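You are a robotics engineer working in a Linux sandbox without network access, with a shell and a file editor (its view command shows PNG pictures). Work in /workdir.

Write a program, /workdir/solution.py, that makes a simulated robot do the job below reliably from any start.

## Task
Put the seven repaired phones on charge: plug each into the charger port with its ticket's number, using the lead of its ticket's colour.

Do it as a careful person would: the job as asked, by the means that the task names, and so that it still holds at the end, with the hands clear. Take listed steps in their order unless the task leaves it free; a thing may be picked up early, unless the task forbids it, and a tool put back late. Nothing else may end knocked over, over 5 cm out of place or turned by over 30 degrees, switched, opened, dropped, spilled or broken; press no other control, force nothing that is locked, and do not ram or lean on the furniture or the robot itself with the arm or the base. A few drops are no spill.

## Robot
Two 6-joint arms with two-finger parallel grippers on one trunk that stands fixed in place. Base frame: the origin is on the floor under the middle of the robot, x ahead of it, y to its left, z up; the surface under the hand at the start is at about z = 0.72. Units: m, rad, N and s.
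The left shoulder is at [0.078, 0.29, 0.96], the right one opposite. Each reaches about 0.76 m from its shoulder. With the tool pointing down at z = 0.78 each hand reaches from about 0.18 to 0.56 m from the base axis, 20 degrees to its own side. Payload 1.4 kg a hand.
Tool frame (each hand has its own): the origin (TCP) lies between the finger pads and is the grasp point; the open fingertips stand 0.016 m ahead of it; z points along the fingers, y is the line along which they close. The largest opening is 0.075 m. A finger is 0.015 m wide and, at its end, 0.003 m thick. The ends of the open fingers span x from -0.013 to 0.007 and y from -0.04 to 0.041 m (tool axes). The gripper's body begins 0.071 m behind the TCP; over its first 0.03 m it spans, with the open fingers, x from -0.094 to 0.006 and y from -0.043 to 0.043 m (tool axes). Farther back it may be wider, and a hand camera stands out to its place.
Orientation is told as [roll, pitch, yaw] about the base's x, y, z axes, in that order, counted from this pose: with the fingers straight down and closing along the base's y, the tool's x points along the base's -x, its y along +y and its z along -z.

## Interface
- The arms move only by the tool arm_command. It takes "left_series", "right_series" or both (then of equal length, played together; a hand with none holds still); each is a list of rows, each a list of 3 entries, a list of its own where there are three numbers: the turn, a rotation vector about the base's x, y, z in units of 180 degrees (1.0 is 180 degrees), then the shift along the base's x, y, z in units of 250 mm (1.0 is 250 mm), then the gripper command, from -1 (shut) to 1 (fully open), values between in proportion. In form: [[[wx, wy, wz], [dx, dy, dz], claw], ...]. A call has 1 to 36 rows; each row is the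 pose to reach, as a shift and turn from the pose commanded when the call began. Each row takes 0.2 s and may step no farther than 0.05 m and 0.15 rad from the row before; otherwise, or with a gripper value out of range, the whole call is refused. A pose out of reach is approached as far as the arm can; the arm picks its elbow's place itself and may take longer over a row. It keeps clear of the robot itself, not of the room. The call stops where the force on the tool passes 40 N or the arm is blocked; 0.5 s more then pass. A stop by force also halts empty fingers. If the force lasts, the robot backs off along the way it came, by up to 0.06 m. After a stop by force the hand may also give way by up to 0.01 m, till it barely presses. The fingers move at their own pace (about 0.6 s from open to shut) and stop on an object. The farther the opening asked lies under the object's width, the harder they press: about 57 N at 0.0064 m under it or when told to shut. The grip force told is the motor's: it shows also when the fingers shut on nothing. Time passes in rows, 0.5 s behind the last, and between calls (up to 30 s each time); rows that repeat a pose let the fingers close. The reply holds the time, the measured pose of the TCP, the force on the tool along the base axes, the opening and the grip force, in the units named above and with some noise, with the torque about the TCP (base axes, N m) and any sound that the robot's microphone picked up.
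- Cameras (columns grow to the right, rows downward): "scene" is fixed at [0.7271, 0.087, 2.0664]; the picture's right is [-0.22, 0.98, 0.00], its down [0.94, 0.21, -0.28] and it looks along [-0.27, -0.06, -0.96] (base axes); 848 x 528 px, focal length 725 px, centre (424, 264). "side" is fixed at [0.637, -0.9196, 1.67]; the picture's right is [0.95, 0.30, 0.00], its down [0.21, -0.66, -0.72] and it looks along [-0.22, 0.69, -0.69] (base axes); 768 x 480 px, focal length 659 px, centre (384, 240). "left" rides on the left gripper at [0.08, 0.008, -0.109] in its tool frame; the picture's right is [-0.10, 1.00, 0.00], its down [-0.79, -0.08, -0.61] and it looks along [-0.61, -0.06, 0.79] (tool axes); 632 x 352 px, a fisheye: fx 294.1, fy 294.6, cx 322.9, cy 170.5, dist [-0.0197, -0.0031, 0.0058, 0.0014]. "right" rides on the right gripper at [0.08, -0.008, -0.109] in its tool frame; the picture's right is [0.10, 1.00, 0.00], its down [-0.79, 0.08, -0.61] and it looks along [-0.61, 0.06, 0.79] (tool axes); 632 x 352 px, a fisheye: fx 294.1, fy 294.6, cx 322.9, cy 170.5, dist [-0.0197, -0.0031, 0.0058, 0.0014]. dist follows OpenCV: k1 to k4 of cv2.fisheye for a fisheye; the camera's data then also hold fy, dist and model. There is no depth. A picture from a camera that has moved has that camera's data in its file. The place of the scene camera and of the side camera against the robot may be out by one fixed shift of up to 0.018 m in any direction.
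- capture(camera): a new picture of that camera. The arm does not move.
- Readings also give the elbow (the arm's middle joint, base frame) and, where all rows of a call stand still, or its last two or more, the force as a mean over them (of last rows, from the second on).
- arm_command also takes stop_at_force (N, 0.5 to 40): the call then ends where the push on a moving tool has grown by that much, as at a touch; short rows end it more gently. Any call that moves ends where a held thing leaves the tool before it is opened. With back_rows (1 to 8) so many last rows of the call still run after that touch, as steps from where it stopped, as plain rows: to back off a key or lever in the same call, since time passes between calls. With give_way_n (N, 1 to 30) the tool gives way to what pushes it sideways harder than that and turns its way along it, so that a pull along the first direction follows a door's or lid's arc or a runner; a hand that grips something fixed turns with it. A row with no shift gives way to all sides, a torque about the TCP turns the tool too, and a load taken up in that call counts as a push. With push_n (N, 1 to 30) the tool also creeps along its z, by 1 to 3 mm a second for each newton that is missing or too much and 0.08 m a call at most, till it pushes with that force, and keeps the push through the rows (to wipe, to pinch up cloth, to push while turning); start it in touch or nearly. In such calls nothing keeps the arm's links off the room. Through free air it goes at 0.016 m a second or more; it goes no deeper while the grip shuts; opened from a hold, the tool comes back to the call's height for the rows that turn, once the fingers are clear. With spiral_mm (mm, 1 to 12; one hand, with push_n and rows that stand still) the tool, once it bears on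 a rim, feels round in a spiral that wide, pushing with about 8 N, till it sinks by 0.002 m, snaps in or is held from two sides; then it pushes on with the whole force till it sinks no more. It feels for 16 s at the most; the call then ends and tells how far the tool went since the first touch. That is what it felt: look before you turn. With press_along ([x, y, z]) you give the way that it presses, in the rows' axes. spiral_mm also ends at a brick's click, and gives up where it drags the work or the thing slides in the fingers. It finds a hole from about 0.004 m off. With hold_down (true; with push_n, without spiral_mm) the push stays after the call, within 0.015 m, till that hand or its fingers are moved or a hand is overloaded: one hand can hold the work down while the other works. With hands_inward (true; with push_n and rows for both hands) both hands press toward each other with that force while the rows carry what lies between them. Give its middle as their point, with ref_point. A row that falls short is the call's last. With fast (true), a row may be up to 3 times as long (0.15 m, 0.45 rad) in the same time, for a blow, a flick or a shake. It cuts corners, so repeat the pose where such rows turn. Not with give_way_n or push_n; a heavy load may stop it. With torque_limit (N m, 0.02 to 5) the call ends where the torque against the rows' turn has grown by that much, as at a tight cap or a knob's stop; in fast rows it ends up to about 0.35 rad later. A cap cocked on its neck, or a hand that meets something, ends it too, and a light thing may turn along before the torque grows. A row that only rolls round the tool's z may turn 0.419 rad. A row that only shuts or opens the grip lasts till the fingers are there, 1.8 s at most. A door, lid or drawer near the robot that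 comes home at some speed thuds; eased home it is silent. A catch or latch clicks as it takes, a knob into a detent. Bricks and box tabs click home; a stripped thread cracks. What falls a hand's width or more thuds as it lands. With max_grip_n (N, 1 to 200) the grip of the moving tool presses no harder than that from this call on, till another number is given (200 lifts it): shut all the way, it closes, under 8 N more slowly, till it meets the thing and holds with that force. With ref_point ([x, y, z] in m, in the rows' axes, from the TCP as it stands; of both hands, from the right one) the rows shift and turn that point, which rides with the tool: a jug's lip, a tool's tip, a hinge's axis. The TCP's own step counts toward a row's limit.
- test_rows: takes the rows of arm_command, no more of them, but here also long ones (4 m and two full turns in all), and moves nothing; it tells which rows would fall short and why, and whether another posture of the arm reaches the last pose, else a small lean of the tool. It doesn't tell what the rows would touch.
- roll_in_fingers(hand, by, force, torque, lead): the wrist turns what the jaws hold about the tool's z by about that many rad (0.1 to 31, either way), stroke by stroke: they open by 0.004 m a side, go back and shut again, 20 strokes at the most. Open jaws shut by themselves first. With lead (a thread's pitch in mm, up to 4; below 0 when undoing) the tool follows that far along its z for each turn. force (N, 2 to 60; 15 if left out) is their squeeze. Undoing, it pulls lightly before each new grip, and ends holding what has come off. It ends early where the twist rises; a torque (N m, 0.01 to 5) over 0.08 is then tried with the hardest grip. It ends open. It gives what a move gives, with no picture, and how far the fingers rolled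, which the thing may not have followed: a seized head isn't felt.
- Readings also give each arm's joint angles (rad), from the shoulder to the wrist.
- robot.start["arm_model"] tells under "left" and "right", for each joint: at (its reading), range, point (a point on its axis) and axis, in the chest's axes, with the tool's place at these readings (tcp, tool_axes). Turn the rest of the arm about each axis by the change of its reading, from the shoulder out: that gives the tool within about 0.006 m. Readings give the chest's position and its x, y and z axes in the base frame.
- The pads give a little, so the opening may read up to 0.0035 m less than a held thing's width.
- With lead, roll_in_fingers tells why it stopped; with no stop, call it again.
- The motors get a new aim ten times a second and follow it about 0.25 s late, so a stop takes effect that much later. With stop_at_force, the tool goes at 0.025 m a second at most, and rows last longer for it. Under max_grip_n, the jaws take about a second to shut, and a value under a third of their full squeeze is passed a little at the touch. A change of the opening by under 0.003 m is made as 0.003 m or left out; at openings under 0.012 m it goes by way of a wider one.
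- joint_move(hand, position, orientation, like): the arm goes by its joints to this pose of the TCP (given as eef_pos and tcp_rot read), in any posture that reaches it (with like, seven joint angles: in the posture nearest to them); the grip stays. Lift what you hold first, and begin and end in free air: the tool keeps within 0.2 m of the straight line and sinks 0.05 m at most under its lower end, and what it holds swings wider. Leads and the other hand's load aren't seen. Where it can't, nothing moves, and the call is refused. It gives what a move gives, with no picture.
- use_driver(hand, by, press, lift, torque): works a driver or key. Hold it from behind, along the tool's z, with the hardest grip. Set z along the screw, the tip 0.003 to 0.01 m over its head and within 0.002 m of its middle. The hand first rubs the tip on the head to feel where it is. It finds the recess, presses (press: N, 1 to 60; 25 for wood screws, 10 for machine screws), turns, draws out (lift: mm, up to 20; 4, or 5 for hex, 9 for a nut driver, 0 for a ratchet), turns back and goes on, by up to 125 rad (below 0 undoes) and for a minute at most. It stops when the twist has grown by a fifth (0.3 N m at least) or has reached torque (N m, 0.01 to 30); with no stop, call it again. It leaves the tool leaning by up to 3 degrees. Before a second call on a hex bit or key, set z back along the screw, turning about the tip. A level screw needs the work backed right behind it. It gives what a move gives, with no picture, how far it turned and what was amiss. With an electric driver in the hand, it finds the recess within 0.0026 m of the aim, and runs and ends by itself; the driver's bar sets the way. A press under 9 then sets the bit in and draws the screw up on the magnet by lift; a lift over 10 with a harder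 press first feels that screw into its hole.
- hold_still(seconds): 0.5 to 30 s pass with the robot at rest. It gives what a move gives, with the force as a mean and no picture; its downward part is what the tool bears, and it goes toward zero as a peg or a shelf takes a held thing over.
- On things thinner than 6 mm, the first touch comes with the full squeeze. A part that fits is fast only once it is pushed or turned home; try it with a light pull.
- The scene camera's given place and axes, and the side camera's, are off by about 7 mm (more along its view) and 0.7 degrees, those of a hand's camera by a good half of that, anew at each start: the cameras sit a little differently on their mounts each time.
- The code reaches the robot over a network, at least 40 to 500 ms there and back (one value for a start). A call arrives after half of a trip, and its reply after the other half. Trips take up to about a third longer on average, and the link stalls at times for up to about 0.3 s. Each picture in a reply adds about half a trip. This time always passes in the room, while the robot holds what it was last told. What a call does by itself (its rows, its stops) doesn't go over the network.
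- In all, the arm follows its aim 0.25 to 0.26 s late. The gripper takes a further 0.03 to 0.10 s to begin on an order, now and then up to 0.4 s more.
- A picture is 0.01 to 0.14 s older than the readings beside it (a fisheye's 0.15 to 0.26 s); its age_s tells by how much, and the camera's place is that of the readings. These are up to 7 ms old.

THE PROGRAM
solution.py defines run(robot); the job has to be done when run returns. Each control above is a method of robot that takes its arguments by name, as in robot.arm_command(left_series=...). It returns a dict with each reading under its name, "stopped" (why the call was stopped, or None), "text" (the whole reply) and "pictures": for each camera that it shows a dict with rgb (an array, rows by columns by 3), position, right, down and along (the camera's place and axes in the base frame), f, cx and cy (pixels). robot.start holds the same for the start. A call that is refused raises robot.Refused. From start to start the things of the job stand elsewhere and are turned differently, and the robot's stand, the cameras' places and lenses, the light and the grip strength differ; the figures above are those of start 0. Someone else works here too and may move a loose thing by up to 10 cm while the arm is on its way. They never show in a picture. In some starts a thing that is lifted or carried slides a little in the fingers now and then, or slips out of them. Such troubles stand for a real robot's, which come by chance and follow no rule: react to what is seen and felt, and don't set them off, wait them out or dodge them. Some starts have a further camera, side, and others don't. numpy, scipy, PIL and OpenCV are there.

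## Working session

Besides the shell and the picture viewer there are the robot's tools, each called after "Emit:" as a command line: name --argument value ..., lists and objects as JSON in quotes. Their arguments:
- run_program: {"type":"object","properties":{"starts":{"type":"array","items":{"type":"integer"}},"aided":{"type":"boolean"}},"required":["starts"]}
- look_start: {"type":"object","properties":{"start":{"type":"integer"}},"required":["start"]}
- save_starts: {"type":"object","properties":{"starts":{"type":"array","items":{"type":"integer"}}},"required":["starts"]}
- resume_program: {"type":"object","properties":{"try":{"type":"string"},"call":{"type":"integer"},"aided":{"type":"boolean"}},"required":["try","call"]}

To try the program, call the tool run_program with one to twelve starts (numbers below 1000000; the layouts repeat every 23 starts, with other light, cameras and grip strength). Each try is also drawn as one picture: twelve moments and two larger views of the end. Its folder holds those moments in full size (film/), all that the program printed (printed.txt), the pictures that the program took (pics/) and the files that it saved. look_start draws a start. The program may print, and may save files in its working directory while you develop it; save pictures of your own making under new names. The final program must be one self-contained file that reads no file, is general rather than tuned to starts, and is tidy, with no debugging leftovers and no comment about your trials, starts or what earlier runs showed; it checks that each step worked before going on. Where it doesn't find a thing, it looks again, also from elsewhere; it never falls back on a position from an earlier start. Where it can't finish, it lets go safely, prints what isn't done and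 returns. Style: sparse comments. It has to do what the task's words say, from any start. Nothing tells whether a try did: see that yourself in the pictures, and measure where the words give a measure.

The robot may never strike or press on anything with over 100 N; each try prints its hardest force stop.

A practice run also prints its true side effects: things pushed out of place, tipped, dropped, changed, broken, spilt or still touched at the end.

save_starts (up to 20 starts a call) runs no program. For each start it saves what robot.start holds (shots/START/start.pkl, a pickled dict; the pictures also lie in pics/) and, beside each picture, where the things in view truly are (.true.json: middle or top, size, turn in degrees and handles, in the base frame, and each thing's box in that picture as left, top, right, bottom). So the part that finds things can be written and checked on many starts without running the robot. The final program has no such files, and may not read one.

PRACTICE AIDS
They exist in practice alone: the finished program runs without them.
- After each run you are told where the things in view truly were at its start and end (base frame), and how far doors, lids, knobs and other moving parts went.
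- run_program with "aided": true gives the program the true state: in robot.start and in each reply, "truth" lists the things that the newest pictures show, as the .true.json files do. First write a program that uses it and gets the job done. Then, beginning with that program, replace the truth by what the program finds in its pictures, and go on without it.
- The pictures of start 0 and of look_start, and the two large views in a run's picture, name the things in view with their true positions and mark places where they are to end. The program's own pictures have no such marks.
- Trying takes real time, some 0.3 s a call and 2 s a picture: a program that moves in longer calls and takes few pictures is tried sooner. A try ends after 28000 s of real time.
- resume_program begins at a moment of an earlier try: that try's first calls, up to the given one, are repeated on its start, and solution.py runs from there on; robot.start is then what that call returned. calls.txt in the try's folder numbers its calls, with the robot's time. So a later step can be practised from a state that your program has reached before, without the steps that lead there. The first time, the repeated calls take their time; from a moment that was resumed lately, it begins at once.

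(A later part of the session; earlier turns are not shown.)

```bash
cd /workdir; cat src/a_geometry.py src/b_rack.py src/c_view.py
```

```text
"""Puts the seven repaired phones on charge.

All planning is done in the rack's frame: origin on the table under the middle of the
charger's face, x into the rack, y to the left, z up. The hand cameras find their own
pose in that frame from the rack's edges, so the arms' reading errors drop out.
"""
import itertools
from collections import Counter, defaultdict, namedtuple
from contextlib import suppress

import cv2
import numpy as np
from scipy.optimize import least_squares, linear_sum_assignment
from scipy.spatial.transform import Rotation

MM = 0.001
X, Y, Z = np.eye(3)
SIDES = {'left': 1, 'right': -1}
TABLE_HEIGHT = 0.72
inv = np.linalg.inv
norm = np.linalg.norm


# ---------------------------------------------------------------- geometry

def turn(vector):
    return Rotation.from_rotvec(vector).as_matrix()


def rotvec(matrix):
    return Rotation.from_matrix(matrix).as_rotvec()


def frame(position=(0, 0, 0), axes=np.eye(3)):
    pose = np.eye(4)
    pose[:3, :3], pose[:3, 3] = axes, position
    return pose


def flat(x, y, z, yaw=0.0):
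    return frame((x, y, z), turn(Z * yaw))


def apply(pose, points):
    return np.asarray(points, float) @ pose[:3, :3].T + pose[:3, 3]


def nudged(pose, step):
    """The pose turned about its own origin by step[:3] and shifted by step[3:]."""
    return frame(pose[:3, 3] + step[3:], turn(step[:3]) @ pose[:3, :3])


def shifted(pose, shift):
    return frame(pose[:3, 3] + shift, pose[:3, :3])


def gap(goal, pose):
    return np.r_[rotvec(goal[:3, :3] @ pose[:3, :3].T), goal[:3, 3] - pose[:3, 3]]


def heading(pose):
    return np.arctan2(pose[1, 0], pose[0, 0])


def squared(axes):
    u, _, v = np.linalg.svd(np.array(axes, float))
    return u @ v


def ramp(value, low, high):
    return np.clip((value - low) / (high - low), 0, 1)


def sample(image, uv):
    grid = uv.astype(np.float32).reshape(len(uv), -1, 2)
    values = cv2.remap(image, grid[..., 0], grid[..., 1], cv2.INTER_LINEAR)
    return values.reshape(uv.shape[:-1] + image.shape[2:])


def grown(mask, pixels):
    kernel = cv2.getStructuringElement(cv2.MORPH_ELLIPSE, (2 * pixels + 1,) * 2)
    return cv2.dilate(mask.astype(np.uint8), kernel) > 0


class Lens:
    def __init__(self, picture):
        self.focal = np.array([picture['f'], picture['fy']])
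        self.centre = np.array([picture['cx'], picture['cy']])
        self.terms = np.r_[picture['dist'][::-1], 1.0]
        rows, columns = np.indices(picture['rgb'].shape[:2])
        m = (np.dstack([columns, rows]) - self.centre) / self.focal
        radius = norm(m, axis=2) + 1e-9
        angle = radius
        for _ in range(6):
            angle = radius / np.polyval(self.terms, angle ** 2)
        self.rays = np.dstack([m * (np.sin(angle) / radius)[..., None], np.cos(angle)])
        self.rim = radius > 1.04
        self.rim[[0, 1, -2, -1]] = self.rim[:, [0, 1, -2, -1]] = True

    def project(self, pose, points):
        q = (points - pose[:3, 3]) @ pose[:3, :3]
        radius = np.hypot(q[..., 0], q[..., 1]) + 1e-12
        angle = np.arctan2(radius, q[..., 2])
        scale = angle * np.polyval(self.terms, angle ** 2) / radius
        return q[..., :2] * scale[..., None] * self.focal + self.centre


# ---------------------------------------------------------------- edge fitting

Edges = namedtuple('Edges', 'points along bright part')


def edges_of(lines):
    """Sample points on lines given as (from, to, bright side, count, part)."""
    rows = []
    for a, b, bright, count, part in lines:
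        a, b = np.array(a, float), np.array(b, float)
        rows += [(a + (b - a) * (k + 1) / (count + 1), (b - a) / norm(b - a), bright, part)
                 for k in range(count)]
    return Edges(*map(np.array, zip(*rows)))


def rectangle(middle, u, v, sign, counts, part):
    lines = []
    for s in (1, -1):
        lines.append((middle + s * v - u, middle + s * v + u, -s * sign * v / norm(v), counts[0], part))
        lines.append((middle + s * u - v, middle + s * u + v, -s * sign * u / norm(u), counts[1], part))
    return lines


def edge_normals(lens, pose, edges):
    uv = lens.project(pose, edges.points)
    along = lens.project(pose, edges.points + 1e-4 * edges.along) - uv
    bright = lens.project(pose, edges.points + 1e-4 * edges.bright) - uv
    normal = along[:, ::-1] * [-1, 1] / norm(along, axis=1, keepdims=True)
    return uv, normal * np.sign((normal * bright).sum(1))[:, None]


def edge_offsets(grey, uv, normal, reach):
    """How far along each normal the picture's edge lies, and how clear it is."""
    steps = np.arange(-reach - 1, reach + 1.01, 0.5)
    profile = sample(grey, uv[:, None] + steps[None, :, None] * normal[:, None])
    rise, steps, i = profile[:, 4:] - profile[:, :-4], steps[2:-2], np.arange(len(uv))
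    k = np.argmax((rise * np.exp(-0.5 * (steps / reach) ** 2))[:, 1:-1], 1) + 1
    for _ in range(2):
        k = np.clip(k + (rise[i, k + 1] > rise[i, k]) - (rise[i, k - 1] > rise[i, k]), 1, len(steps) - 2)
    a, b, c = rise[i, k - 1], rise[i, k], rise[i, k + 1]
    offset = steps[k] + 0.25 * (a - c) / np.minimum(a - 2 * b + c, -1e-6)
    return offset.clip(-reach, reach), ramp(b / (profile[i, k + 2] + 25), 0.08, 0.38) * (b >= a) * (b >= c)


EdgeFit = namedtuple('EdgeFit', 'pose information matched share')


def fit_edges(lens, grey, pose, edges, spread, reaches=(7, 5, 4, 3, 2, 2), guess=None):
    """The camera pose near `pose` at which the model's edges lie on the picture's."""
    step = np.zeros(6) if guess is None else gap(guess, pose)
    prior = np.diag(np.repeat(spread, 3) ** -2.0)
    if len(edges.points) < 10:
        return EdgeFit(pose, prior, 0, 0.0)
    for reach in reaches:
        uv, normal = edge_normals(lens, nudged(pose, step), edges)
        offset, clear = edge_offsets(grey, uv, normal, reach)
        slope = np.array([((lens.project(nudged(pose, step + d), edges.points) - uv) * normal).sum(1)
                          for d in 1e-5 * np.eye(6)]).T / 1e-5
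        change = np.zeros(6)
        for _ in range(6):
            weight = clear / (1 + ((offset - slope @ change) * 4 / reach) ** 2) ** 2
            information = slope.T @ (slope * weight[:, None]) + prior
            change = np.linalg.solve(information, slope.T @ (weight * offset) - prior @ step)
        step = step + change
    matched = (clear > 0.2) & (abs(offset - slope @ change) < 0.8)
    return EdgeFit(nudged(pose, step), information, matched.sum(), matched.mean())


def grey_of(rgb):
    return cv2.GaussianBlur(rgb.max(2).astype(np.float32), (0, 0), 0.6)


# ---------------------------------------------------------------- fingers

FINGER_BACK = MM * np.array([(5.45, 2.86, 13.9), (5.7, 7.6, -13.7), (6.0, 20.45, -45)])
FINGER_FRONT = MM * np.array([(-5.7, 0, 13.9), (-22, 0.3, -5), (-52, 2.45, -38)])
FINGER_TIP = MM * np.array([5.45, 0, 13.9])


def finger_edges(opening):
    lines = []
    for s in (1, -1):
        back, front, tip = [(p + Y * opening / 2) * [1, s, 1] for p in (FINGER_BACK, FINGER_FRONT, FINGER_TIP)]
        lines += [(back[k], back[k + 1], s * Y, 7, 'back') for k in (0, 1)]
        lines += [(front[k], front[k + 1], -s * Y, 7, 'front') for k in (0, 1)]
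        lines.append((tip + s * Y * MM, back[0] - s * Y * MM, Z, 3, 'tip'))
    return edges_of(lines)


def finger_mask(lens, mount, opening):
    mask = np.zeros(lens.rim.shape, np.uint8)
    root = MM * np.array([(6, 25, -55), (6, 26, -70), (6, 0, -70), (-60, 2, -60), (-30, 25, -60)])
    ends = (np.vstack([FINGER_TIP, FINGER_BACK[:2], FINGER_FRONT[:2]]),
            np.vstack([FINGER_BACK[1:], FINGER_FRONT[1:], root]))
    for s, corners in itertools.product((1, -1), ends):
        uv = lens.project(mount, (corners + Y * opening / 2) * [1, s, 1])
        cv2.fillConvexPoly(mask, cv2.convexHull((uv * 16).astype(np.int32)), 1, shift=4)
    top = lens.project(mount, MM * np.array([0, 0, -62.0]))
    mask[int(top[1]):, 110:530] = 1
    return (mask > 0) | lens.rim


# ---------------------------------------------------------------- rack

CHARGER = MM * np.array([(0, -107.3, 20.1), (148.6, 107.3, 58.3)])
BASE_FRONT, BASE_ENDS = 14.1 * MM, (-0.3655, 0.4475)
PHONE_Y = [0.157 + 0.08165 * k for k in (3, 2, 1, 0)] + [-0.157 - 0.08165 * k for k in (0, 1, 2)]
TICKET_X, TICKET_Z, TICKET_HALF = 48.1 * MM, 31.45 * MM, (31.5 * MM, 25.4 * MM)
PORT_HALF, SOCKET_HALF = (6.75 * MM, 2.87 * MM), (4.3 * MM, 1.2 * MM)


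def charger_port(number):
    return MM * np.array([0, (4 - number) * 28.0, 31.3])


def phone_port(slot):
    return np.array([-0.8 * MM, PHONE_Y[slot], 25.1 * MM])


def ticket_pose(slot, skew):
    return flat(TICKET_X, PHONE_Y[slot], TICKET_Z, skew)


def rack_edges(skews):
    (x0, _, z0), (x1, y, z1) = CHARGER
    lines = [((x0, -y, z0), (x0, y, z0), Z, 24, 'charger'), ((x1, -y, z1), (x1, y, z1), -X, 12, 'charger'),
             ((BASE_FRONT, BASE_ENDS[0], 0), (BASE_FRONT, BASE_ENDS[1], 0), -X, 60, 'base')]
    for s in (1, -1):
        lines += [((x0, s * y, z0), (x0, s * y, z1), -s * Y, 5, 'flank'),
                  ((x0, s * y, z1), (x1, s * y, z1), -s * Y, 8, 'flank')]
    for k, skew in enumerate(skews):
        u, v, _, middle = ticket_pose(k, skew)[:3].T
        lines += rectangle(middle, u * TICKET_HALF[0], v * TICKET_HALF[1], 1, (6, 6), 'ticket %d' % k)
        lines += rectangle(charger_port(k + 1), Y * PORT_HALF[0], Z * PORT_HALF[1], -1, (3, 1), 'port')
        lines += rectangle(phone_port(k), Y * SOCKET_HALF[0], Z * SOCKET_HALF[1], -1, (3, 1), 'socket')
    return edges_of(lines)


def behind_charger(eye, points):
    ray = eye - points
    a, b = (CHARGER[0] + 0.5 * MM - points) / ray, (CHARGER[1] - 0.5 * MM - points) / ray
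    enter, leave = np.minimum(a, b).max(-1), np.maximum(a, b).min(-1)
    return (enter < leave) & (leave > 0)


def in_sight(edges, lens, pose, hidden):
    eye, points, part = pose[:3, 3], edges.points, edges.part
    ray = eye - points
    face_size = -ray[:, 0] / (ray ** 2).sum(1)
    seen = sample((~hidden).astype(np.float32), lens.project(pose, points)) > 0.99
    seen &= ~behind_charger(eye, points)
    seen &= (part != 'flank') | (ray[:, 1] * points[:, 1] < 0)
    seen &= (part != 'base') | (ray[:, 2] * BASE_FRONT < -ray[:, 0] * 0.017)
    seen &= ((part != 'socket') | (face_size > 3.3)) & ((part != 'port') | (face_size > 1.7))
    return Edges(*(column[seen] for column in edges))


def best_aim(lens, grey, pose, edges, hidden, reach):
    """The turn of the camera, up to `reach` pixels, that best lays the edges on the picture."""
    if len(edges.points) < 10:
        return pose
    uv, normal = edge_normals(lens, pose, edges)
    soft = cv2.GaussianBlur(np.log(grey + 25), (0, 0), 2)
    slope = np.dstack([cv2.Sobel(soft, -1, 1, 0), cv2.Sobel(soft, -1, 0, 1)]) / 8
    slope *= (~hidden / (norm(slope, axis=2) + 0.05))[..., None]
    angles = np.arange(-reach, reach + 1, 2) / lens.focal[0]
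    turns = np.array(list(itertools.product(angles, angles, angles[::2])))
    flow = np.array([lens.project(pose @ frame(axes=turn(d)), edges.points) - uv for d in 1e-4 * np.eye(3)]) / 1e-4
    score = (sample(slope, uv + np.einsum('tk,knd->tnd', turns, flow)) * normal).sum((1, 2))
    return pose @ frame(axes=turn(turns[score.argmax()]))


def track_rack(lens, grey, pose, edges, hidden, spread, reach):
    guess = best_aim(lens, grey, pose, in_sight(edges, lens, pose, hidden), hidden, reach) if reach else pose
    return fit_edges(lens, grey, pose, in_sight(edges, lens, guess, hidden), spread, guess=guess)


def find_rack(lens, grey, pose, edges, hidden):
    """Searches the whole table for the rack's pattern of light and dark; `pose` is in the base frame."""
    cell, corner = 0.008, np.array([-0.06, -0.42, 0])
    x, y = np.meshgrid(np.arange(corner[0], 0.17, cell), np.arange(corner[1], 0.5, cell), indexing='ij')
    pattern = np.zeros(x.shape, np.float32)
    pattern[(x < -0.02) | (y < BASE_ENDS[0] - 0.015) | (y > BASE_ENDS[1] + 0.015)] = 0.5
    pattern[(x > 0) & (x < 0.14) & (y > BASE_ENDS[0]) & (y < BASE_ENDS[1]) & (abs(y) > 0.14)] = -1
    pattern[(x > 0.01) & (x < 0.15) & (abs(y) < 0.09)] = 1
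    for middle in PHONE_Y:
        pattern[(abs(x - TICKET_X) < TICKET_HALF[0]) & (abs(y - middle) < TICKET_HALF[1])] = 1
    light = np.log(grey + 8)
    level = np.percentile(light[:150][~hidden[:150]], [8, 60]).mean()
    light = cv2.GaussianBlur((np.tanh(4 * (light - level)) * ~hidden).astype(np.float32), (0, 0), 1.5)
    x, y = np.meshgrid(np.arange(0.2, 0.95, cell), np.arange(-0.85, 0.85, cell), indexing='ij')
    grid, tilts, found = np.dstack([x, y, np.full(x.shape, TICKET_Z)]), np.radians([-6, -3, 0, 3, 6]), []
    for yaw, roll, pitch in itertools.product(np.radians(np.arange(-20, 21, 4)), tilts, tilts):
        camera = inv(flat(0, 0, TABLE_HEIGHT, yaw)) @ nudged(pose, np.r_[roll, pitch, 0, 0, 0, 0])
        match = cv2.matchTemplate(sample(light, lens.project(camera, grid)), pattern, cv2.TM_CCORR)
        at = np.unravel_index(match.argmax(), match.shape)
        found.append((match[at], shifted(camera, corner - grid[at] * [1, 1, 0])))
    fits = []
    for _, camera in sorted(found, key=lambda item: -item[0])[:4]:
        for reach in (10, 0):
            fit = track_rack(lens, grey, camera, edges, hidden, (0.06, 0.03), reach)
            camera = fit.pose
        fits.append(fit)
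    return max(fits, key=lambda fit: fit.matched)


# ---------------------------------------------------------------- leads in a picture

HUES = {'green': -2.6, 'yellow': -1.53, 'orange': -0.75, 'red': 0.0, 'purple': 1.18, 'blue': 2.03}
LEAST_SATURATION, LEAST_WHEN_BRIGHT = np.array([[0.3, 0.42, 0.42, 0.42, 0.42, 0.42], [0.3, 0.22, 0.22, 0.3, 0.42, 0.42]])
COLOURS = list(HUES) + ['white']
TABLE_ZONE = ((-0.34, 0.008), (-0.48, 0.56))

Kind = namedtuple('Kind', 'name length width height shell')
WIDE = Kind('wide', 25 * MM, 15.5 * MM, 7.6 * MM, 10 * MM)
NARROW = Kind('narrow', 22 * MM, 11.5 * MM, 6.4 * MM, 6.5 * MM)
KINDS = (WIDE, NARROW)
CABLE = Kind('cable', 17 * MM, 3.8 * MM, 3.8 * MM, 0)
SLEEVE = (9 * MM, 3.6 * MM, 2.6 * MM)

Plug = namedtuple('Plug', 'colour kind pose misfit seen')
Strand = namedtuple('Strand', 'kind pose distance')


def hue_of(tone):
    """Nearest hue and saturation of colours that are given relative to the table's."""
    hue = np.arctan2(tone[..., 2] - tone[..., 1], tone[..., 0] - tone[..., 1])
    nearest = np.cos(hue[..., None] - np.array(list(HUES.values()), np.float32)).argmax(-1)
    return nearest, np.ptp(tone, axis=-1) / (tone.max(-1) + 0.05)


def plug_solids(kind):
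    """Corners of a plug's body, top face, sleeve and metal shell; the origin is the body's middle."""
    box = np.array(list(itertools.product((1, -1), repeat=3))) / 2
    ring = np.array([(0, np.cos(a), np.sin(a)) for a in np.arange(8) * np.pi / 4])
    body, end = box * kind[1:4], X * kind.length / 2
    sleeve = np.vstack([ring * SLEEVE[1] - end, ring * SLEEVE[2] - end - X * SLEEVE[0]])
    shell = box * [kind.shell, 0.72 * kind.width, 0.5 * kind.height] + end + X * kind.shell / 2
< truncated lines 346-371 >
...(self.tone)
        lit = ramp(self.tone.max(2) * (1 + self.table), 0.2, 0.35)
        coloured = saturation * lit > np.where(self.tone.max(2) > 1.2, LEAST_WHEN_BRIGHT[nearest], LEAST_SATURATION[nearest])
        strong = grown(coloured, 2)
        tint = np.maximum(ramp(saturation, 0.04, 0.65) * lit * strong, 0.9 * ~grown(~coloured, 1))
        self.share = {colour: (tint * (nearest == k)).astype(np.float32) for k, colour in enumerate(HUES)}
        red, green, blue = cv2.split(self.tone)
        pale = ramp((blue - red) / (blue + 0.05), 0.03, 0.15) * ramp(blue / (green + 0.01), 0.9, 0.98) * ~strong
        self.pale = np.maximum(pale * ramp(blue, 0.28, 0.42), ramp(0.85 - red, 0, 0.15) * self.table * ~strong)
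        self.shade = ramp(0.5 - self.tone.max(2), 0, 0.15)
        self.share['white'] = (pale * ramp(blue, 0.4, 0.8) + ramp(blue, 1.15, 1.75) * ~strong) / 2
        self.leads = sum(self.share.values())

    def relative_to_table(self, rgb, where):
        usual = np.median(rgb[where], 0)
        plain = self.table & (abs(np.log((rgb + 1.0) / usual)).max(2) < 0.35)
        small = np.where(plain[..., None], rgb, usual).astype(np.uint8)[::4, ::4]
        local = cv2.resize(cv2.medianBlur(np.ascontiguousarray(small), 19).astype(np.float32), rgb.shape[1::-1])
        return rgb / (cv2.GaussianBlur(local, (0, 0), 8) + 1)

    def project(self, points):
        return self.lens.project(self.pose, points)

    def at(self, image, points):
        return sample(image.astype(np.float32, copy=False), self.project(points))

    def fit_plug(self, colour, kind, guess, moves=((X * MM, Y * MM), (Z / 20,)), close=False):
        """Lays a plug's outline on the picture; other leads and the fingers may hide part of it.

        A plug close to the hand may be off the table, and in the hand's shadow."""
        solids, levels, image = plug_solids(kind), (1, 0, 1), self.share[colour]
        known = (self.open if close else self.table) * (1 - ramp(self.leads - image, 0.2, 0.6))
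        if colour == 'white' and close:
            image, known = self.pale, known * self.below_ports
        elif colour == 'white':
            levels = (0.55, 1, 0.9)
        if close:
            known = known * np.maximum(image, 1 - 0.85 * self.shade)
        steps = np.array([np.r_[0, 0, 0, d] for d in moves[0]] + [np.r_[w, 0, 0, 0] for w in moves[1]])
        state = np.zeros(len(steps))
        outline = lambda v, solid: self.project(apply(nudged(guess, v @ steps), solid))
        for margin in (4 * MM, 2.5 * MM):
            box = outline(state, solids[0] + np.sign(solids[0]) * [margin, margin, margin / 3])
            region = cv2.fillConvexPoly(np.zeros(known.shape, np.uint8), cv2.convexHull(box.round().astype(np.int32)), 1)
            rows, columns = np.nonzero(region * known)
            if len(rows) < 40:
                return Plug(colour, kind, guess, 9.0, 0.0)
            pixels, weight, share = np.c_[columns, rows], known[rows, columns], image[rows, columns]

            def cover(v):
                inside = lambda solid: 0.5 - 0.5 * np.tanh(outside(outline(v, solid), pixels))
                gain = lambda part, rest: (weight * part) @ rest / ((weight * part) @ part + 1e-6)
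                model = np.max([level * inside(solid) for solid, level in zip(solids, levels) if level], 0)
                shell = inside(solids[3]) * (1 - inside(solids[0])) if colour == 'white' else 0 * model
                model = model * np.clip(gain(model, share), 0.7, 1.05)
                return model + shell * (np.clip(gain(shell, share - model), 0, 1) if close else 0.25)

            state = least_squares(lambda v: np.r_[weight * (cover(v) - share), 0.05 * v], state,
                                  max_nfev=12, xtol=0.01, ftol=1e-3).x
        model, body = cover(state), outline(state, solids[0])
        misfit = weight @ (model - share) ** 2 / (weight @ model ** 2 + 1)
        seen = weight[outside(body, pixels) < 0].sum() / cv2.contourArea(cv2.convexHull(body.astype(np.float32)))
        return Plug(colour, kind, nudged(guess, state @ steps), misfit, min(seen, 1.0))

    def plugs(self, colour):
        """Fits of both kinds at every spot where a plug of this colour may lie on the table."""
        cell, zone = 1.5 * MM, TABLE_ZONE
        x, y = np.meshgrid(np.arange(*zone[0], cell), np.arange(*zone[1], cell), indexing='ij')
        own = ramp(self.share[colour], 0.1, 0.6) * self.table
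        layers = [self.at(own, np.dstack([x, y, 0 * x + z * MM])) for z in (1.2, 3.5, 5.8)]
        solid, low = np.min(layers, 0), layers[1]
        blobs = cv2.GaussianBlur(solid, (0, 0), 3.5 * MM / cell)
        peaks = np.argwhere((blobs > 0.5) & (blobs == cv2.dilate(blobs, np.ones((11, 11)))))
        alone = blobs - cv2.GaussianBlur(solid, (0, 0), 14 * MM / cell)
        inner = np.array(list(itertools.product((-8, -4, 0, 4, 8), (-4, 0, 4))))
        outer = np.array([(a, b) for a in (-8, -3, 3, 8) for b in (-10.5, 10.5)] + [(16, -4), (16, 0), (16, 4)]
                         + [(-17, 7), (-17, -7)])
        tail = np.array([(-15, 0), (-18, 0), (-21, 0), (-24, 0)])
        beside_tail = np.array([(a, b) for a in (-20, -23) for b in (-5.5, 5.5)])
        yaws = np.arange(36) * np.pi / 18
        spin = np.array([turn(Z * a)[:2, :2] for a in yaws]) * MM / cell
        shifts = np.array(list(itertools.product(range(-4, 5, 2), repeat=2)))
        found = []
        for peak in sorted(peaks, key=lambda p: -alone[tuple(p)])[:12]:
            def mean(image, points):
                cells = peak + shifts[:, None, None] + np.einsum('yab,nb->yna', spin, points)
                return sample(image, cells[..., ::-1]).mean(-1)

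            score = mean(solid, inner) - mean(solid, outer) + 0.5 * mean(low, tail)
            s, a = np.unravel_index((score + 0.08 * np.cos(yaws)).argmax(), score.shape)
            spot = np.array(zone)[:, 0] + (peak + shifts[s]) * cell
            mere_light = colour == 'white' and (mean(low, tail) - mean(low, beside_tail))[s, a] < 0.4
            if score[s, a] > 0.6 and not mere_light and all(norm(spot - fits[0].pose[:2, 3]) > 0.012 for fits in found):
                found.append([self.fit_plug(colour, kind, flat(*spot, kind.height / 2, yaws[a])) for kind in KINDS])
        return found

    def strands(self, colour, point):
        """Where this lead lies bare enough for the fingers, by the distance along it from a point.

        Each strand heads along the lead toward that point."""
        span = np.arange(-150, 151)
        points = np.dstack([*np.meshgrid(point[0] + span * MM, point[1] + span * MM, indexing='ij'),
                            np.full((len(span),) * 2, 2 * MM)])
        own = self.at(ramp(self.share[colour], 0.1, 0.5) * self.table, points)
        busy = self.at(np.maximum(ramp(self.leads, 0.25, 0.6), ~self.table), points)
        foreign = self.at(ramp(self.leads - self.share[colour], 0.25, 0.6), points)
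        u, v = np.mgrid[-15:16, -15:16]
        yaws, line, score = np.arange(18) * np.pi / 18, [], []
        mean = lambda image, patch: cv2.filter2D(image, -1, patch / patch.sum())
        for yaw in yaws:
            along, across = abs(u * np.cos(yaw) + v * np.sin(yaw)), abs(v * np.cos(yaw) - u * np.sin(yaw))
            between, under = (along < 9) & (across < 6), (along < 9) & (across > 5) & (across < 12)
            line.append(mean(own, (along < 8) & (across < 1.2)) - 1.5 * mean(foreign, between))
            score.append(line[-1] - 4 * mean(busy, under) - 4 * mean(foreign, between))
        score = np.array(score)
        trace = grown(np.max(line, 0) > 0.35, 5)
        if not trace.any():
            return []
        apart = np.where(trace, np.hypot(*np.meshgrid(span, span)), np.inf)
        distance, reached = np.full(trace.shape, np.inf), apart == apart.min()
        for step in range(0, 300, 2):
            distance[reached] = np.minimum(distance[reached], apart.min() + step)
            reached = grown(reached, 2) & trace
        distance = np.where(np.isinf(distance), 300 + apart, distance)
        best = score.max(0)
        strands = []
        for cell in np.argwhere((best > 0.6) & (best >= cv2.dilate(best, np.ones((5, 5)))))[:, :, None]:
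            yaw = yaws[score[:, cell[0, 0], cell[1, 0]].argmax()]
            ends = (cell + np.outer([np.cos(yaw), np.sin(yaw)], [5, -5])).round().astype(int).clip(0, len(span) - 1)
            yaw += np.pi * np.less(*distance[tuple(ends)][::-1])
            strands.append(Strand(CABLE, flat(*points[tuple(cell[:, 0])], yaw), distance[tuple(cell[:, 0])] * MM))
        return sorted(strands, key=lambda strand: strand.distance)

    def find_port(self, port, kind):
        """The port's place, put right sideways by where its dark mouth shows."""
        a, b = PORT_HALF if kind is WIDE else SOCKET_HALF
        y, z = (grid.ravel() for grid in np.mgrid[-a - MM:a + MM:30j, -b - MM:b + MM:14j])
        shifts = MM * np.mgrid[-3:3.1:0.5, -3:3.1:0.2, 0:1].reshape(3, -1).T
        points = port + shifts[:, None] + np.c_[0 * y, y, z]
        weight = self.at(self.open, points) + 1e-6
        seen, model = (values - np.average(values + 0 * weight, 1, weight)[:, None] for values in (
            np.log(self.at(self.rgb.max(2), points) + 10), np.tanh(np.maximum(abs(y) - a, abs(z) - b) * 3 / MM)))
        dot = lambda u, v: (weight * u * v).sum(1)
        likeness = dot(seen, model) / np.sqrt(dot(seen, seen) * dot(model, model) + 1e-9) * (weight.mean(1) > 0.55)
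        note('port', shifts[likeness.argmax()], likeness.max())  #D
        return port + Y * shifts[likeness.argmax()] * (likeness.max() > 0.85)

    def crossed(self, plug):
        """The area in square mm that leads, its own too, cover close around a plug's front and ahead of it."""
        kind, half = plug.kind, plug.kind.width / 2 + 5.6 * MM
        x, y = np.mgrid[7 * MM - kind.length / 2:tip_of(kind)[0] + 6 * MM:MM, -half:half:MM]
        points = apply(plug.pose, np.c_[x.ravel(), y.ravel(), 0 * x.ravel()])
        pixels = self.project(points)
        bare = np.all([outside(self.project(apply(plug.pose, solid)), pixels) > 3 for solid in plug_solids(kind)], 0)
        return (self.at(ramp(self.leads, 0.25, 0.6) * self.below_ports, points) * bare).sum()

    def overlooks(self, points):
        ray = self.pose[:3, 3] - points
        return (ray[..., 2] > 0.55 * norm(ray, axis=-1)) & (self.at(self.table, points) > 0.5)

    def cable(self, colour, points):
        """Whether this lead shows at points of the table. Broad patches of glare don't count as the white one."""
        own = (ramp(self.share[colour], 0.2, 0.6) * self.table).astype(np.float32)
        if colour == 'white':
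            own = cv2.morphologyEx(own, cv2.MORPH_TOPHAT, np.ones((9, 9)))
        return (self.at(own, points) > 0.5) & self.overlooks(points)

    def cover(self, points, colour):
        """How much this lead, the other leads and the fingers each cover points of the table."""
        layers = ramp(self.share[colour], 0.25, 0.6), ramp(self.leads - self.share[colour], 0.25, 0.6)
        return [self.at(layer * self.open, points) for layer in layers] + [1 - self.at(self.open, points)]


def runs_into(strand, plug):
    """Whether a strand lies shortly behind this plug and heads for its sleeve."""
    way = (apply(plug.pose, -X * plug.kind.length / 2) - strand.pose[:3, 3]) * [1, 1, 0]
    return 0.012 < norm(way) < 0.085 and min(way @ plug.pose[:3, 0], way @ strand.pose[:3, 0]) > 0.9 * norm(way)


def trace(colour, views):
    """The points of the table that longer stretches of this lead cover, as most of the views agree."""
    x, y = np.mgrid[-0.3:0:2 * MM, -0.48:0.56:2 * MM]
    points = np.dstack([x, y, 0 * x + 2 * MM])
    votes = sum(grown(view.cable(colour, points), 1) - 0.45 * view.overlooks(points) for view in views)
    _, labels, boxes, _ = cv2.connectedComponentsWithStats(grown(votes > 0.3, 2).astype(np.uint8))
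    long = (norm(boxes[:, 2:4], axis=1) > 30) & (np.bincount(labels[votes > 0.3], minlength=len(boxes)) > 60)
    return points[(votes > 0.3) & long[labels], :2]


# ---------------------------------------------------------------- tickets

GLYPHS = """
....###.... ...####.... ...#####... ......###.. ..#######.. ....###.... .#########.
..#####.... ..#######.. ..#######.. .....####.. .########.. ...######.. .#########.
.######.... .###..###.. .###..###.. ....#####.. .###....... ..###.###.. ......####.
..#.###.... .###...###. ..#....###. ....#####.. .###....... .###....... ......###..
....###.... .......##.. .......##.. ...##.###.. .###.###... .###....... ......###..
....###.... ......###.. ....#####.. ..###.###.. .########.. .#######... .....###...
....###.... .....###... ....####... ..##..###.. .#########. .########.. .....###...
....###.... ....####... ....#####.. .##...###.. ..#....###. .###...###. ....###....
....###.... ...###..... .......###. .##...###.. .......###. .###...###. ....###....
....###.... ..###...... .##....###. ########### .......###. .###...###. ...###.....
....###.... ..###...... .###..####. ......####. .###...###. .###...##.. ...###.....
.#########. .#########. .########.. ......###.. ..#######.. ..#######.. ...###.....
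.#########. .#########. ..######... .......##.. ..######... ...#####... ...###.....
"""
DIGITS = np.array([[[c == '#' for c in word] for word in line.split()]
                   for line in GLYPHS.strip().splitlines()], float).swapaxes(0, 1)

Ticket = namedtuple('Ticket', 'colour number skew clarity')


def read_ticket(view, slot):
    """Colour, number and skew of one ticket, or None where it can't be made out."""
    pose = ticket_pose(slot, 0)
    edges = edges_of(rectangle(pose[:3, 3], X * TICKET_HALF[0], Y * TICKET_HALF[1], 1, (8, 8), 'ticket'))
    hidden = view.at(grown(view.fingers, 2), edges.points) > 0
    if hidden.any() or behind_charger(view.pose[:3, 3], edges.points).any():
        return None
    uv, normal = edge_normals(view.lens, view.pose, edges)
    offset, clear = edge_offsets(grey_of(view.rgb), uv, normal, 3)
    moves = (np.cross(Z, edges.points - pose[:3, 3]), X, Y, edges.bright)
    slope = np.array([((view.project(edges.points + 1e-4 * m) - uv) * normal).sum(1) / 1e-4 for m in moves]).T
    skew = np.linalg.lstsq(slope * clear[:, None], offset * clear, rcond=None)[0][0]
    x, y = np.meshgrid(np.arange(13, -26, -1) * MM, np.arange(19, -20, -1) * MM, indexing='ij')
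    patch = view.at(view.tone, apply(ticket_pose(slot, skew), np.dstack([x, y, 0 * x])))
    paper = np.median(patch[:, [0, -1]], (0, 1))
    ink = norm(patch - paper, axis=2)[:, 3:-3].reshape(13, 3, 11, 3).mean((1, 3))
    likeness = np.array([np.corrcoef(ink.ravel(), digit.ravel())[0, 1] for digit in DIGITS])
    second, best = np.sort(likeness)[-2:]
    if not (best > 0.7 and best - second > 0.05):
        return None
    nearest, saturation = hue_of(paper)
    return Ticket(COLOURS[nearest] if saturation > 0.38 else 'white', likeness.argmax() + 1, skew, best)
```

```bash
cd /workdir; sed -n 28,62p src/c_view.py; cat src/d_arm.py
```

```text
    """Corners of a plug's body, top face, sleeve and metal shell; the origin is the body's middle."""
    box = np.array(list(itertools.product((1, -1), repeat=3))) / 2
    ring = np.array([(0, np.cos(a), np.sin(a)) for a in np.arange(8) * np.pi / 4])
    body, end = box * kind[1:4], X * kind.length / 2
    sleeve = np.vstack([ring * SLEEVE[1] - end, ring * SLEEVE[2] - end - X * SLEEVE[0]])
    shell = box * [kind.shell, 0.72 * kind.width, 0.5 * kind.height] + end + X * kind.shell / 2
    return body, body[::2], sleeve, shell


def outside(corners, pixels):
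    """Signed distance of pixels from the convex outline of the corners."""
    hull = corners[cv2.convexHull(corners.astype(np.float32), returnPoints=False)[:, 0]]
    side = np.roll(hull, -1, 0) - hull
    normal = side[:, ::-1] * [1, -1] / (norm(side, axis=1, keepdims=True) + 1e-9)
    return (pixels @ normal.T - (hull * normal).sum(1)).max(1)


class View:
    """A hand camera's picture, with the camera's pose in the rack's frame."""

    def __init__(self, lens, rgb, pose, fingers):
        self.lens, self.rgb, self.pose, self.fingers = lens, rgb, pose, fingers
        rays = lens.rays @ pose[:3, :3].T
        ground = pose[:3, 3] - rays * (pose[2, 3] / np.minimum(rays[..., 2:], -1e-3))
        self.open = ~grown(fingers, 1)
        self.below_ports = ground[..., 0] * pose[2, 3] < 0.018 * (ground[..., 0] - pose[0, 3])
        self.table = self.open.copy()
        for axis, (low, high) in enumerate(TABLE_ZONE):
            self.table &= (ground[..., axis] > low) & (ground[..., axis] < high)
        middle = self.table & (ground[..., 0] > -0.24) & (ground[..., 1] > -0.4) & (ground[..., 1] < 0.48)
        self.tone = self.relative_to_table(rgb, middle if middle.sum() > 500 else ~fingers)
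        nearest, saturation = hue_of(self.tone)
        lit = ramp(self.tone.max(2) * (1 + self.table), 0.2, 0.35)
        coloured = saturation * lit > np.where(self.tone.max(2) > 1.2, LEAST_WHEN_BRIGHT[nearest], LEAST_SATURATION[nearest])
        strong = grown(coloured, 2)

# ---------------------------------------------------------------- arms

JOINTS = [0, 1, 3, 4, 5, 6]
STIFFNESS = np.array([80, 80, 80, 10, 10, 10.0])
DOWN = np.diag([-1.0, 1.0, -1.0])
FULL_OPENING = 0.075
GENTLE, FIRM = 15, 200
BODY_FRONT, BODY_TOP = 0.199, 0.895
RANGES = {'left': (-0.26, 0.47), 'right': (-0.45, 0.30)}


class Trouble(Exception):
    """A step that didn't work and may be tried again."""


def hand(x, y, z, yaw=0.0, lean=25):
    """A tool pose with the fingers leaning forward by `lean` degrees."""
    return frame((x, y, z), turn(Z * yaw) @ turn(-Y * np.radians(lean)) @ DOWN)


def camera_pose(picture):
    return frame(picture['position'], squared(np.transpose([picture[k] for k in ('right', 'down', 'along')])))


class Chain:
    def __init__(self, model, chest):
        self.home, self.limits, points, axes = (np.array(model[k])[JOINTS] for k in ('at', 'range', 'point', 'axis'))
        self.points, self.axes = points + chest, axes / norm(axes, axis=1, keepdims=True)
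        self.tool = frame(np.add(model['tcp'], chest), squared(model['tool_axes']).T)

    def forward(self, joints):
        pose, axes, points = np.eye(4), [], []
        for axis, point, spin in zip(self.axes, self.points, turn(self.axes * (joints - self.home)[:, None])):
            axes.append(pose[:3, :3] @ axis)
            points.append(apply(pose, point))
            pose = pose @ frame(point - spin @ point, spin)
        pose = pose @ self.tool
        return pose, np.c_[axes, np.cross(axes, pose[:3, 3] - points)].T

    def room(self, joints):
        return min((joints - self.limits[:, 0]).min(), (self.limits[:, 1] - joints).min(), joints[2] - 0.35)

    def inverse(self, goal, joints=None):
        joints = self.home if joints is None else joints
        for _ in range(25):
            pose, jacobian = self.forward(joints)
            error = gap(goal, pose)
            if abs(error).max() < 2e-5:
                break
            step = np.linalg.solve(jacobian.T @ jacobian + 1e-5 * np.eye(6), jacobian.T @ error)
            joints = joints + step * min(1, 0.4 / abs(step).max())
        return joints, norm(error)


class Calibration:
    """Kalman filter for the rack's place and for each arm's joint offsets."""

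    def __init__(self):
        self.state = np.zeros(28)
        self.variance = np.diag(np.r_[0.3, 0.3, 0.004, 0.3, ([0.03] * 6 + [0.004] * 3 + [0.002] * 3) * 2] ** 2)
        self.state[0] = 0.5

    def parts(self, side, state=None):
        state = self.state if state is None else state
        own = state[4:16] if side == 'left' else state[16:]
        return flat(state[0], state[1], TABLE_HEIGHT + state[2], state[3]), own[:6], nudged(np.eye(4), own[6:])

    @property
    def rack(self):
        return self.parts('left')[0]

    def tool(self, arm, state=None):
        rack, offsets, wrist = self.parts(arm.side, state)
        return inv(rack) @ arm.chain.forward(arm.joints + offsets)[0] @ arm.model_error @ wrist

    def update(self, arm, fit):
        noise = inv(fit.information) + np.diag(np.repeat([0.004, 0.0015], 3) ** 2)
        state = self.state
        for _ in range(3):
            camera = self.tool(arm, state) @ arm.mount
            slope = np.array([gap(self.tool(arm, state + d) @ arm.mount, camera) for d in 1e-5 * np.eye(28)]).T / 1e-5
            gain = self.variance @ slope.T @ inv(slope @ self.variance @ slope.T + noise)
            state = self.state + gain @ (gap(fit.pose, camera) + slope @ (state - self.state))
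        self.state, self.variance = state, self.variance - gain @ slope @ self.variance


class Arm:
    def __init__(self, robot, side, calibration):
        self.robot, self.side, self.calibration, self.range = robot, side, calibration, RANGES[side]
        self.chain = Chain(robot.start['arm_model'][side], np.array(robot.start['chest position']))
        self.read(robot.start)
        picture = robot.start['pictures'][side]
        self.lens = Lens(picture)
        self.given_mount = self.mount = inv(self.reading) @ camera_pose(picture)
        self.backdrop = grey_of(picture['rgb'])
        self.commanded, self.correction = self.reading, np.zeros(6)
        self.claw, self.squeeze, self.held, self.overreach, self.popped = 1.0, FIRM, None, 1 * MM, False

    def read(self, reply):
        value = lambda name: np.array(reply[self.side + '_' + name])
        self.reading = frame(value('eef_pos'), Rotation.from_euler('xyz', value('tcp_rot')).as_matrix() @ DOWN)
        self.force = value('ft_force')  #D
        self.joints, self.opening = value('joint angles')[JOINTS], float(value('gripper_width'))

    @property
    def model_error(self):
        return inv(self.chain.forward(self.joints)[0]) @ self.reading

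    @property
    def pose(self):
        """Where the tool truly is, in the rack's frame."""
        return nudged(self.calibration.tool(self), self.correction)

    def solve(self, goal):
        """The joint angles for a pose, and how far in rad they stay from their ends; below 0 if it's out of reach."""
        rack, offsets, wrist = self.calibration.parts(self.side)
        joints, miss = self.chain.inverse(rack @ nudged(goal, -self.correction) @ inv(self.model_error @ wrist))
        return joints - offsets, -1.0 if miss > 1e-3 else self.chain.room(joints - offsets)

    def body_gap(self, goal, joints):
        """How far the hand, as it stands or as its joints read, stays ahead of the robot's body."""
        poses = self.calibration.rack @ goal, self.chain.forward(joints)[0] @ self.model_error
        x, _, z = np.vstack([apply(pose, [self.mount[:3, 3], (0.03, 0, 0.02)]) for pose in poses]).T
        return np.where(z < BODY_TOP, x - BODY_FRONT, np.inf).min()

    def can_reach(self, goal):
        """Whether the joints allow the pose, clear of the robot's body and of the other, parked hand."""
        joints, room = self.solve(goal)
        inward = SIDES[self.side] * (goal[1, 3] - self.range[self.side == 'right'])
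        return inward > 0 and room > 0.05 and self.body_gap(goal, joints) > 0

    def aim_for(self, goal, force=None, at=None):
        """The aim under which the soft joints bring the tool to `goal` while it pushes with `force`."""
        joints, room = self.solve(goal)
        if room < -0.1:
            raise Trouble('the %s arm cannot reach there' % self.side)
        if force is not None:
            axes = self.calibration.rack[:3, :3]
            load = np.r_[axes @ np.cross(goal[:3, :3] @ at, force), axes @ force]
            joints = joints + self.chain.forward(joints)[1].T @ load / STIFFNESS
        return joints

    def play(self, aims, stride=0.03, rest=2, ease=1):
        """Goes through joint angles, smoothed over `ease` rows; tells whether it was stopped, and what was heard."""
        error, forward = self.model_error, lambda joints: self.chain.forward(joints)[0]
        path = [self.chain.inverse(self.commanded @ inv(error), self.joints)[0]]
        for aim in aims:
            probes = [forward(joints) for joints in np.linspace(path[-1], aim, 5)]
            longest = max(max(norm(step[3:]) / stride, norm(step[:3]) / 0.12) for step in map(gap, probes[1:], probes))
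            path += list(np.linspace(path[-1], aim, int(4 * longest) + 2)[1:])
        path = path[:1] * (ease - 1) + path[1:] + path[-1:] * (rest + ease - 1)
        path, heard = [forward(np.mean(path[k:k + ease], 0)) @ error for k in range(len(path) - ease + 1)], ''
        while path:
            steps = [gap(pose, self.commanded) for pose in path[:36]]
            rows = [[list(step[:3] / np.pi), list(step[3:] / 0.25), self.claw] for step in steps]
            reply = self.robot.arm_command(**{self.side + '_series': rows}, max_grip_n=self.squeeze)
            self.read(reply)
            heard += ' '.join(line for line in reply['text'].splitlines() if line.startswith('heard'))
            self.popped |= 'pop' in heard
            if 'heard' in reply['text']: note(*[line for line in reply['text'].splitlines() if line.startswith('heard')])  #D
            if reply['stopped'] or 'out of reach' in reply['text']:
                self.commanded = self.reading
                note('STOP', self.side, str(reply['stopped'])[:150], [line[:160] for line in reply['text'].splitlines() if 'reach' in line])  #D
                return True, heard
            self.commanded, path = path[:36][-1], path[36:]
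        return False, heard

    def move(self, *goals, **pace):
        stopped, _ = self.play([self.aim_for(goal) for goal in goals], **pace)
        if stopped:
            raise Trouble('the %s arm was stopped on its way' % self.side)
        self.commanded = nudged(self.commanded, 0.5 * gap(self.reading, self.commanded))

    def touch_down(self, goal):
        self.play([self.aim_for(shifted(goal, Z * height * MM)) for height in (12, 8, 5.5, 3.5, 1.7, 0)], stride=0.006)

    def set_jaws(self, opening):
        self.claw = float(np.clip(2 * opening / FULL_OPENING - 1, -1, 1))

    def work_jaws(self, opening):
        self.set_jaws(opening)
        self.squeeze = FIRM if opening else GENTLE
        self.play([], rest=5)

    def picture(self):
        picture = self.robot.capture(camera=self.side)['pictures'][self.side]
        self.reading = camera_pose(picture) @ inv(self.given_mount)
        if self.opening > FULL_OPENING - MM:
            self.backdrop = np.maximum(self.backdrop, grey_of(picture['rgb']))
        return picture['rgb']

    def find_mount(self):
        """Places the camera on the hand by the open fingers, which stay dark in every picture."""
        fit = fit_edges(self.lens, self.backdrop, self.given_mount, finger_edges(FULL_OPENING), (0.005, 0.004),
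                        (22, 16, 12, 8, 5, 4, 3, 2, 2))
        note('mount', self.side, fit.share, gap(fit.pose, self.given_mount) * 1e3)  #D
        if fit.share > 0.6:
            self.mount = fit.pose
```

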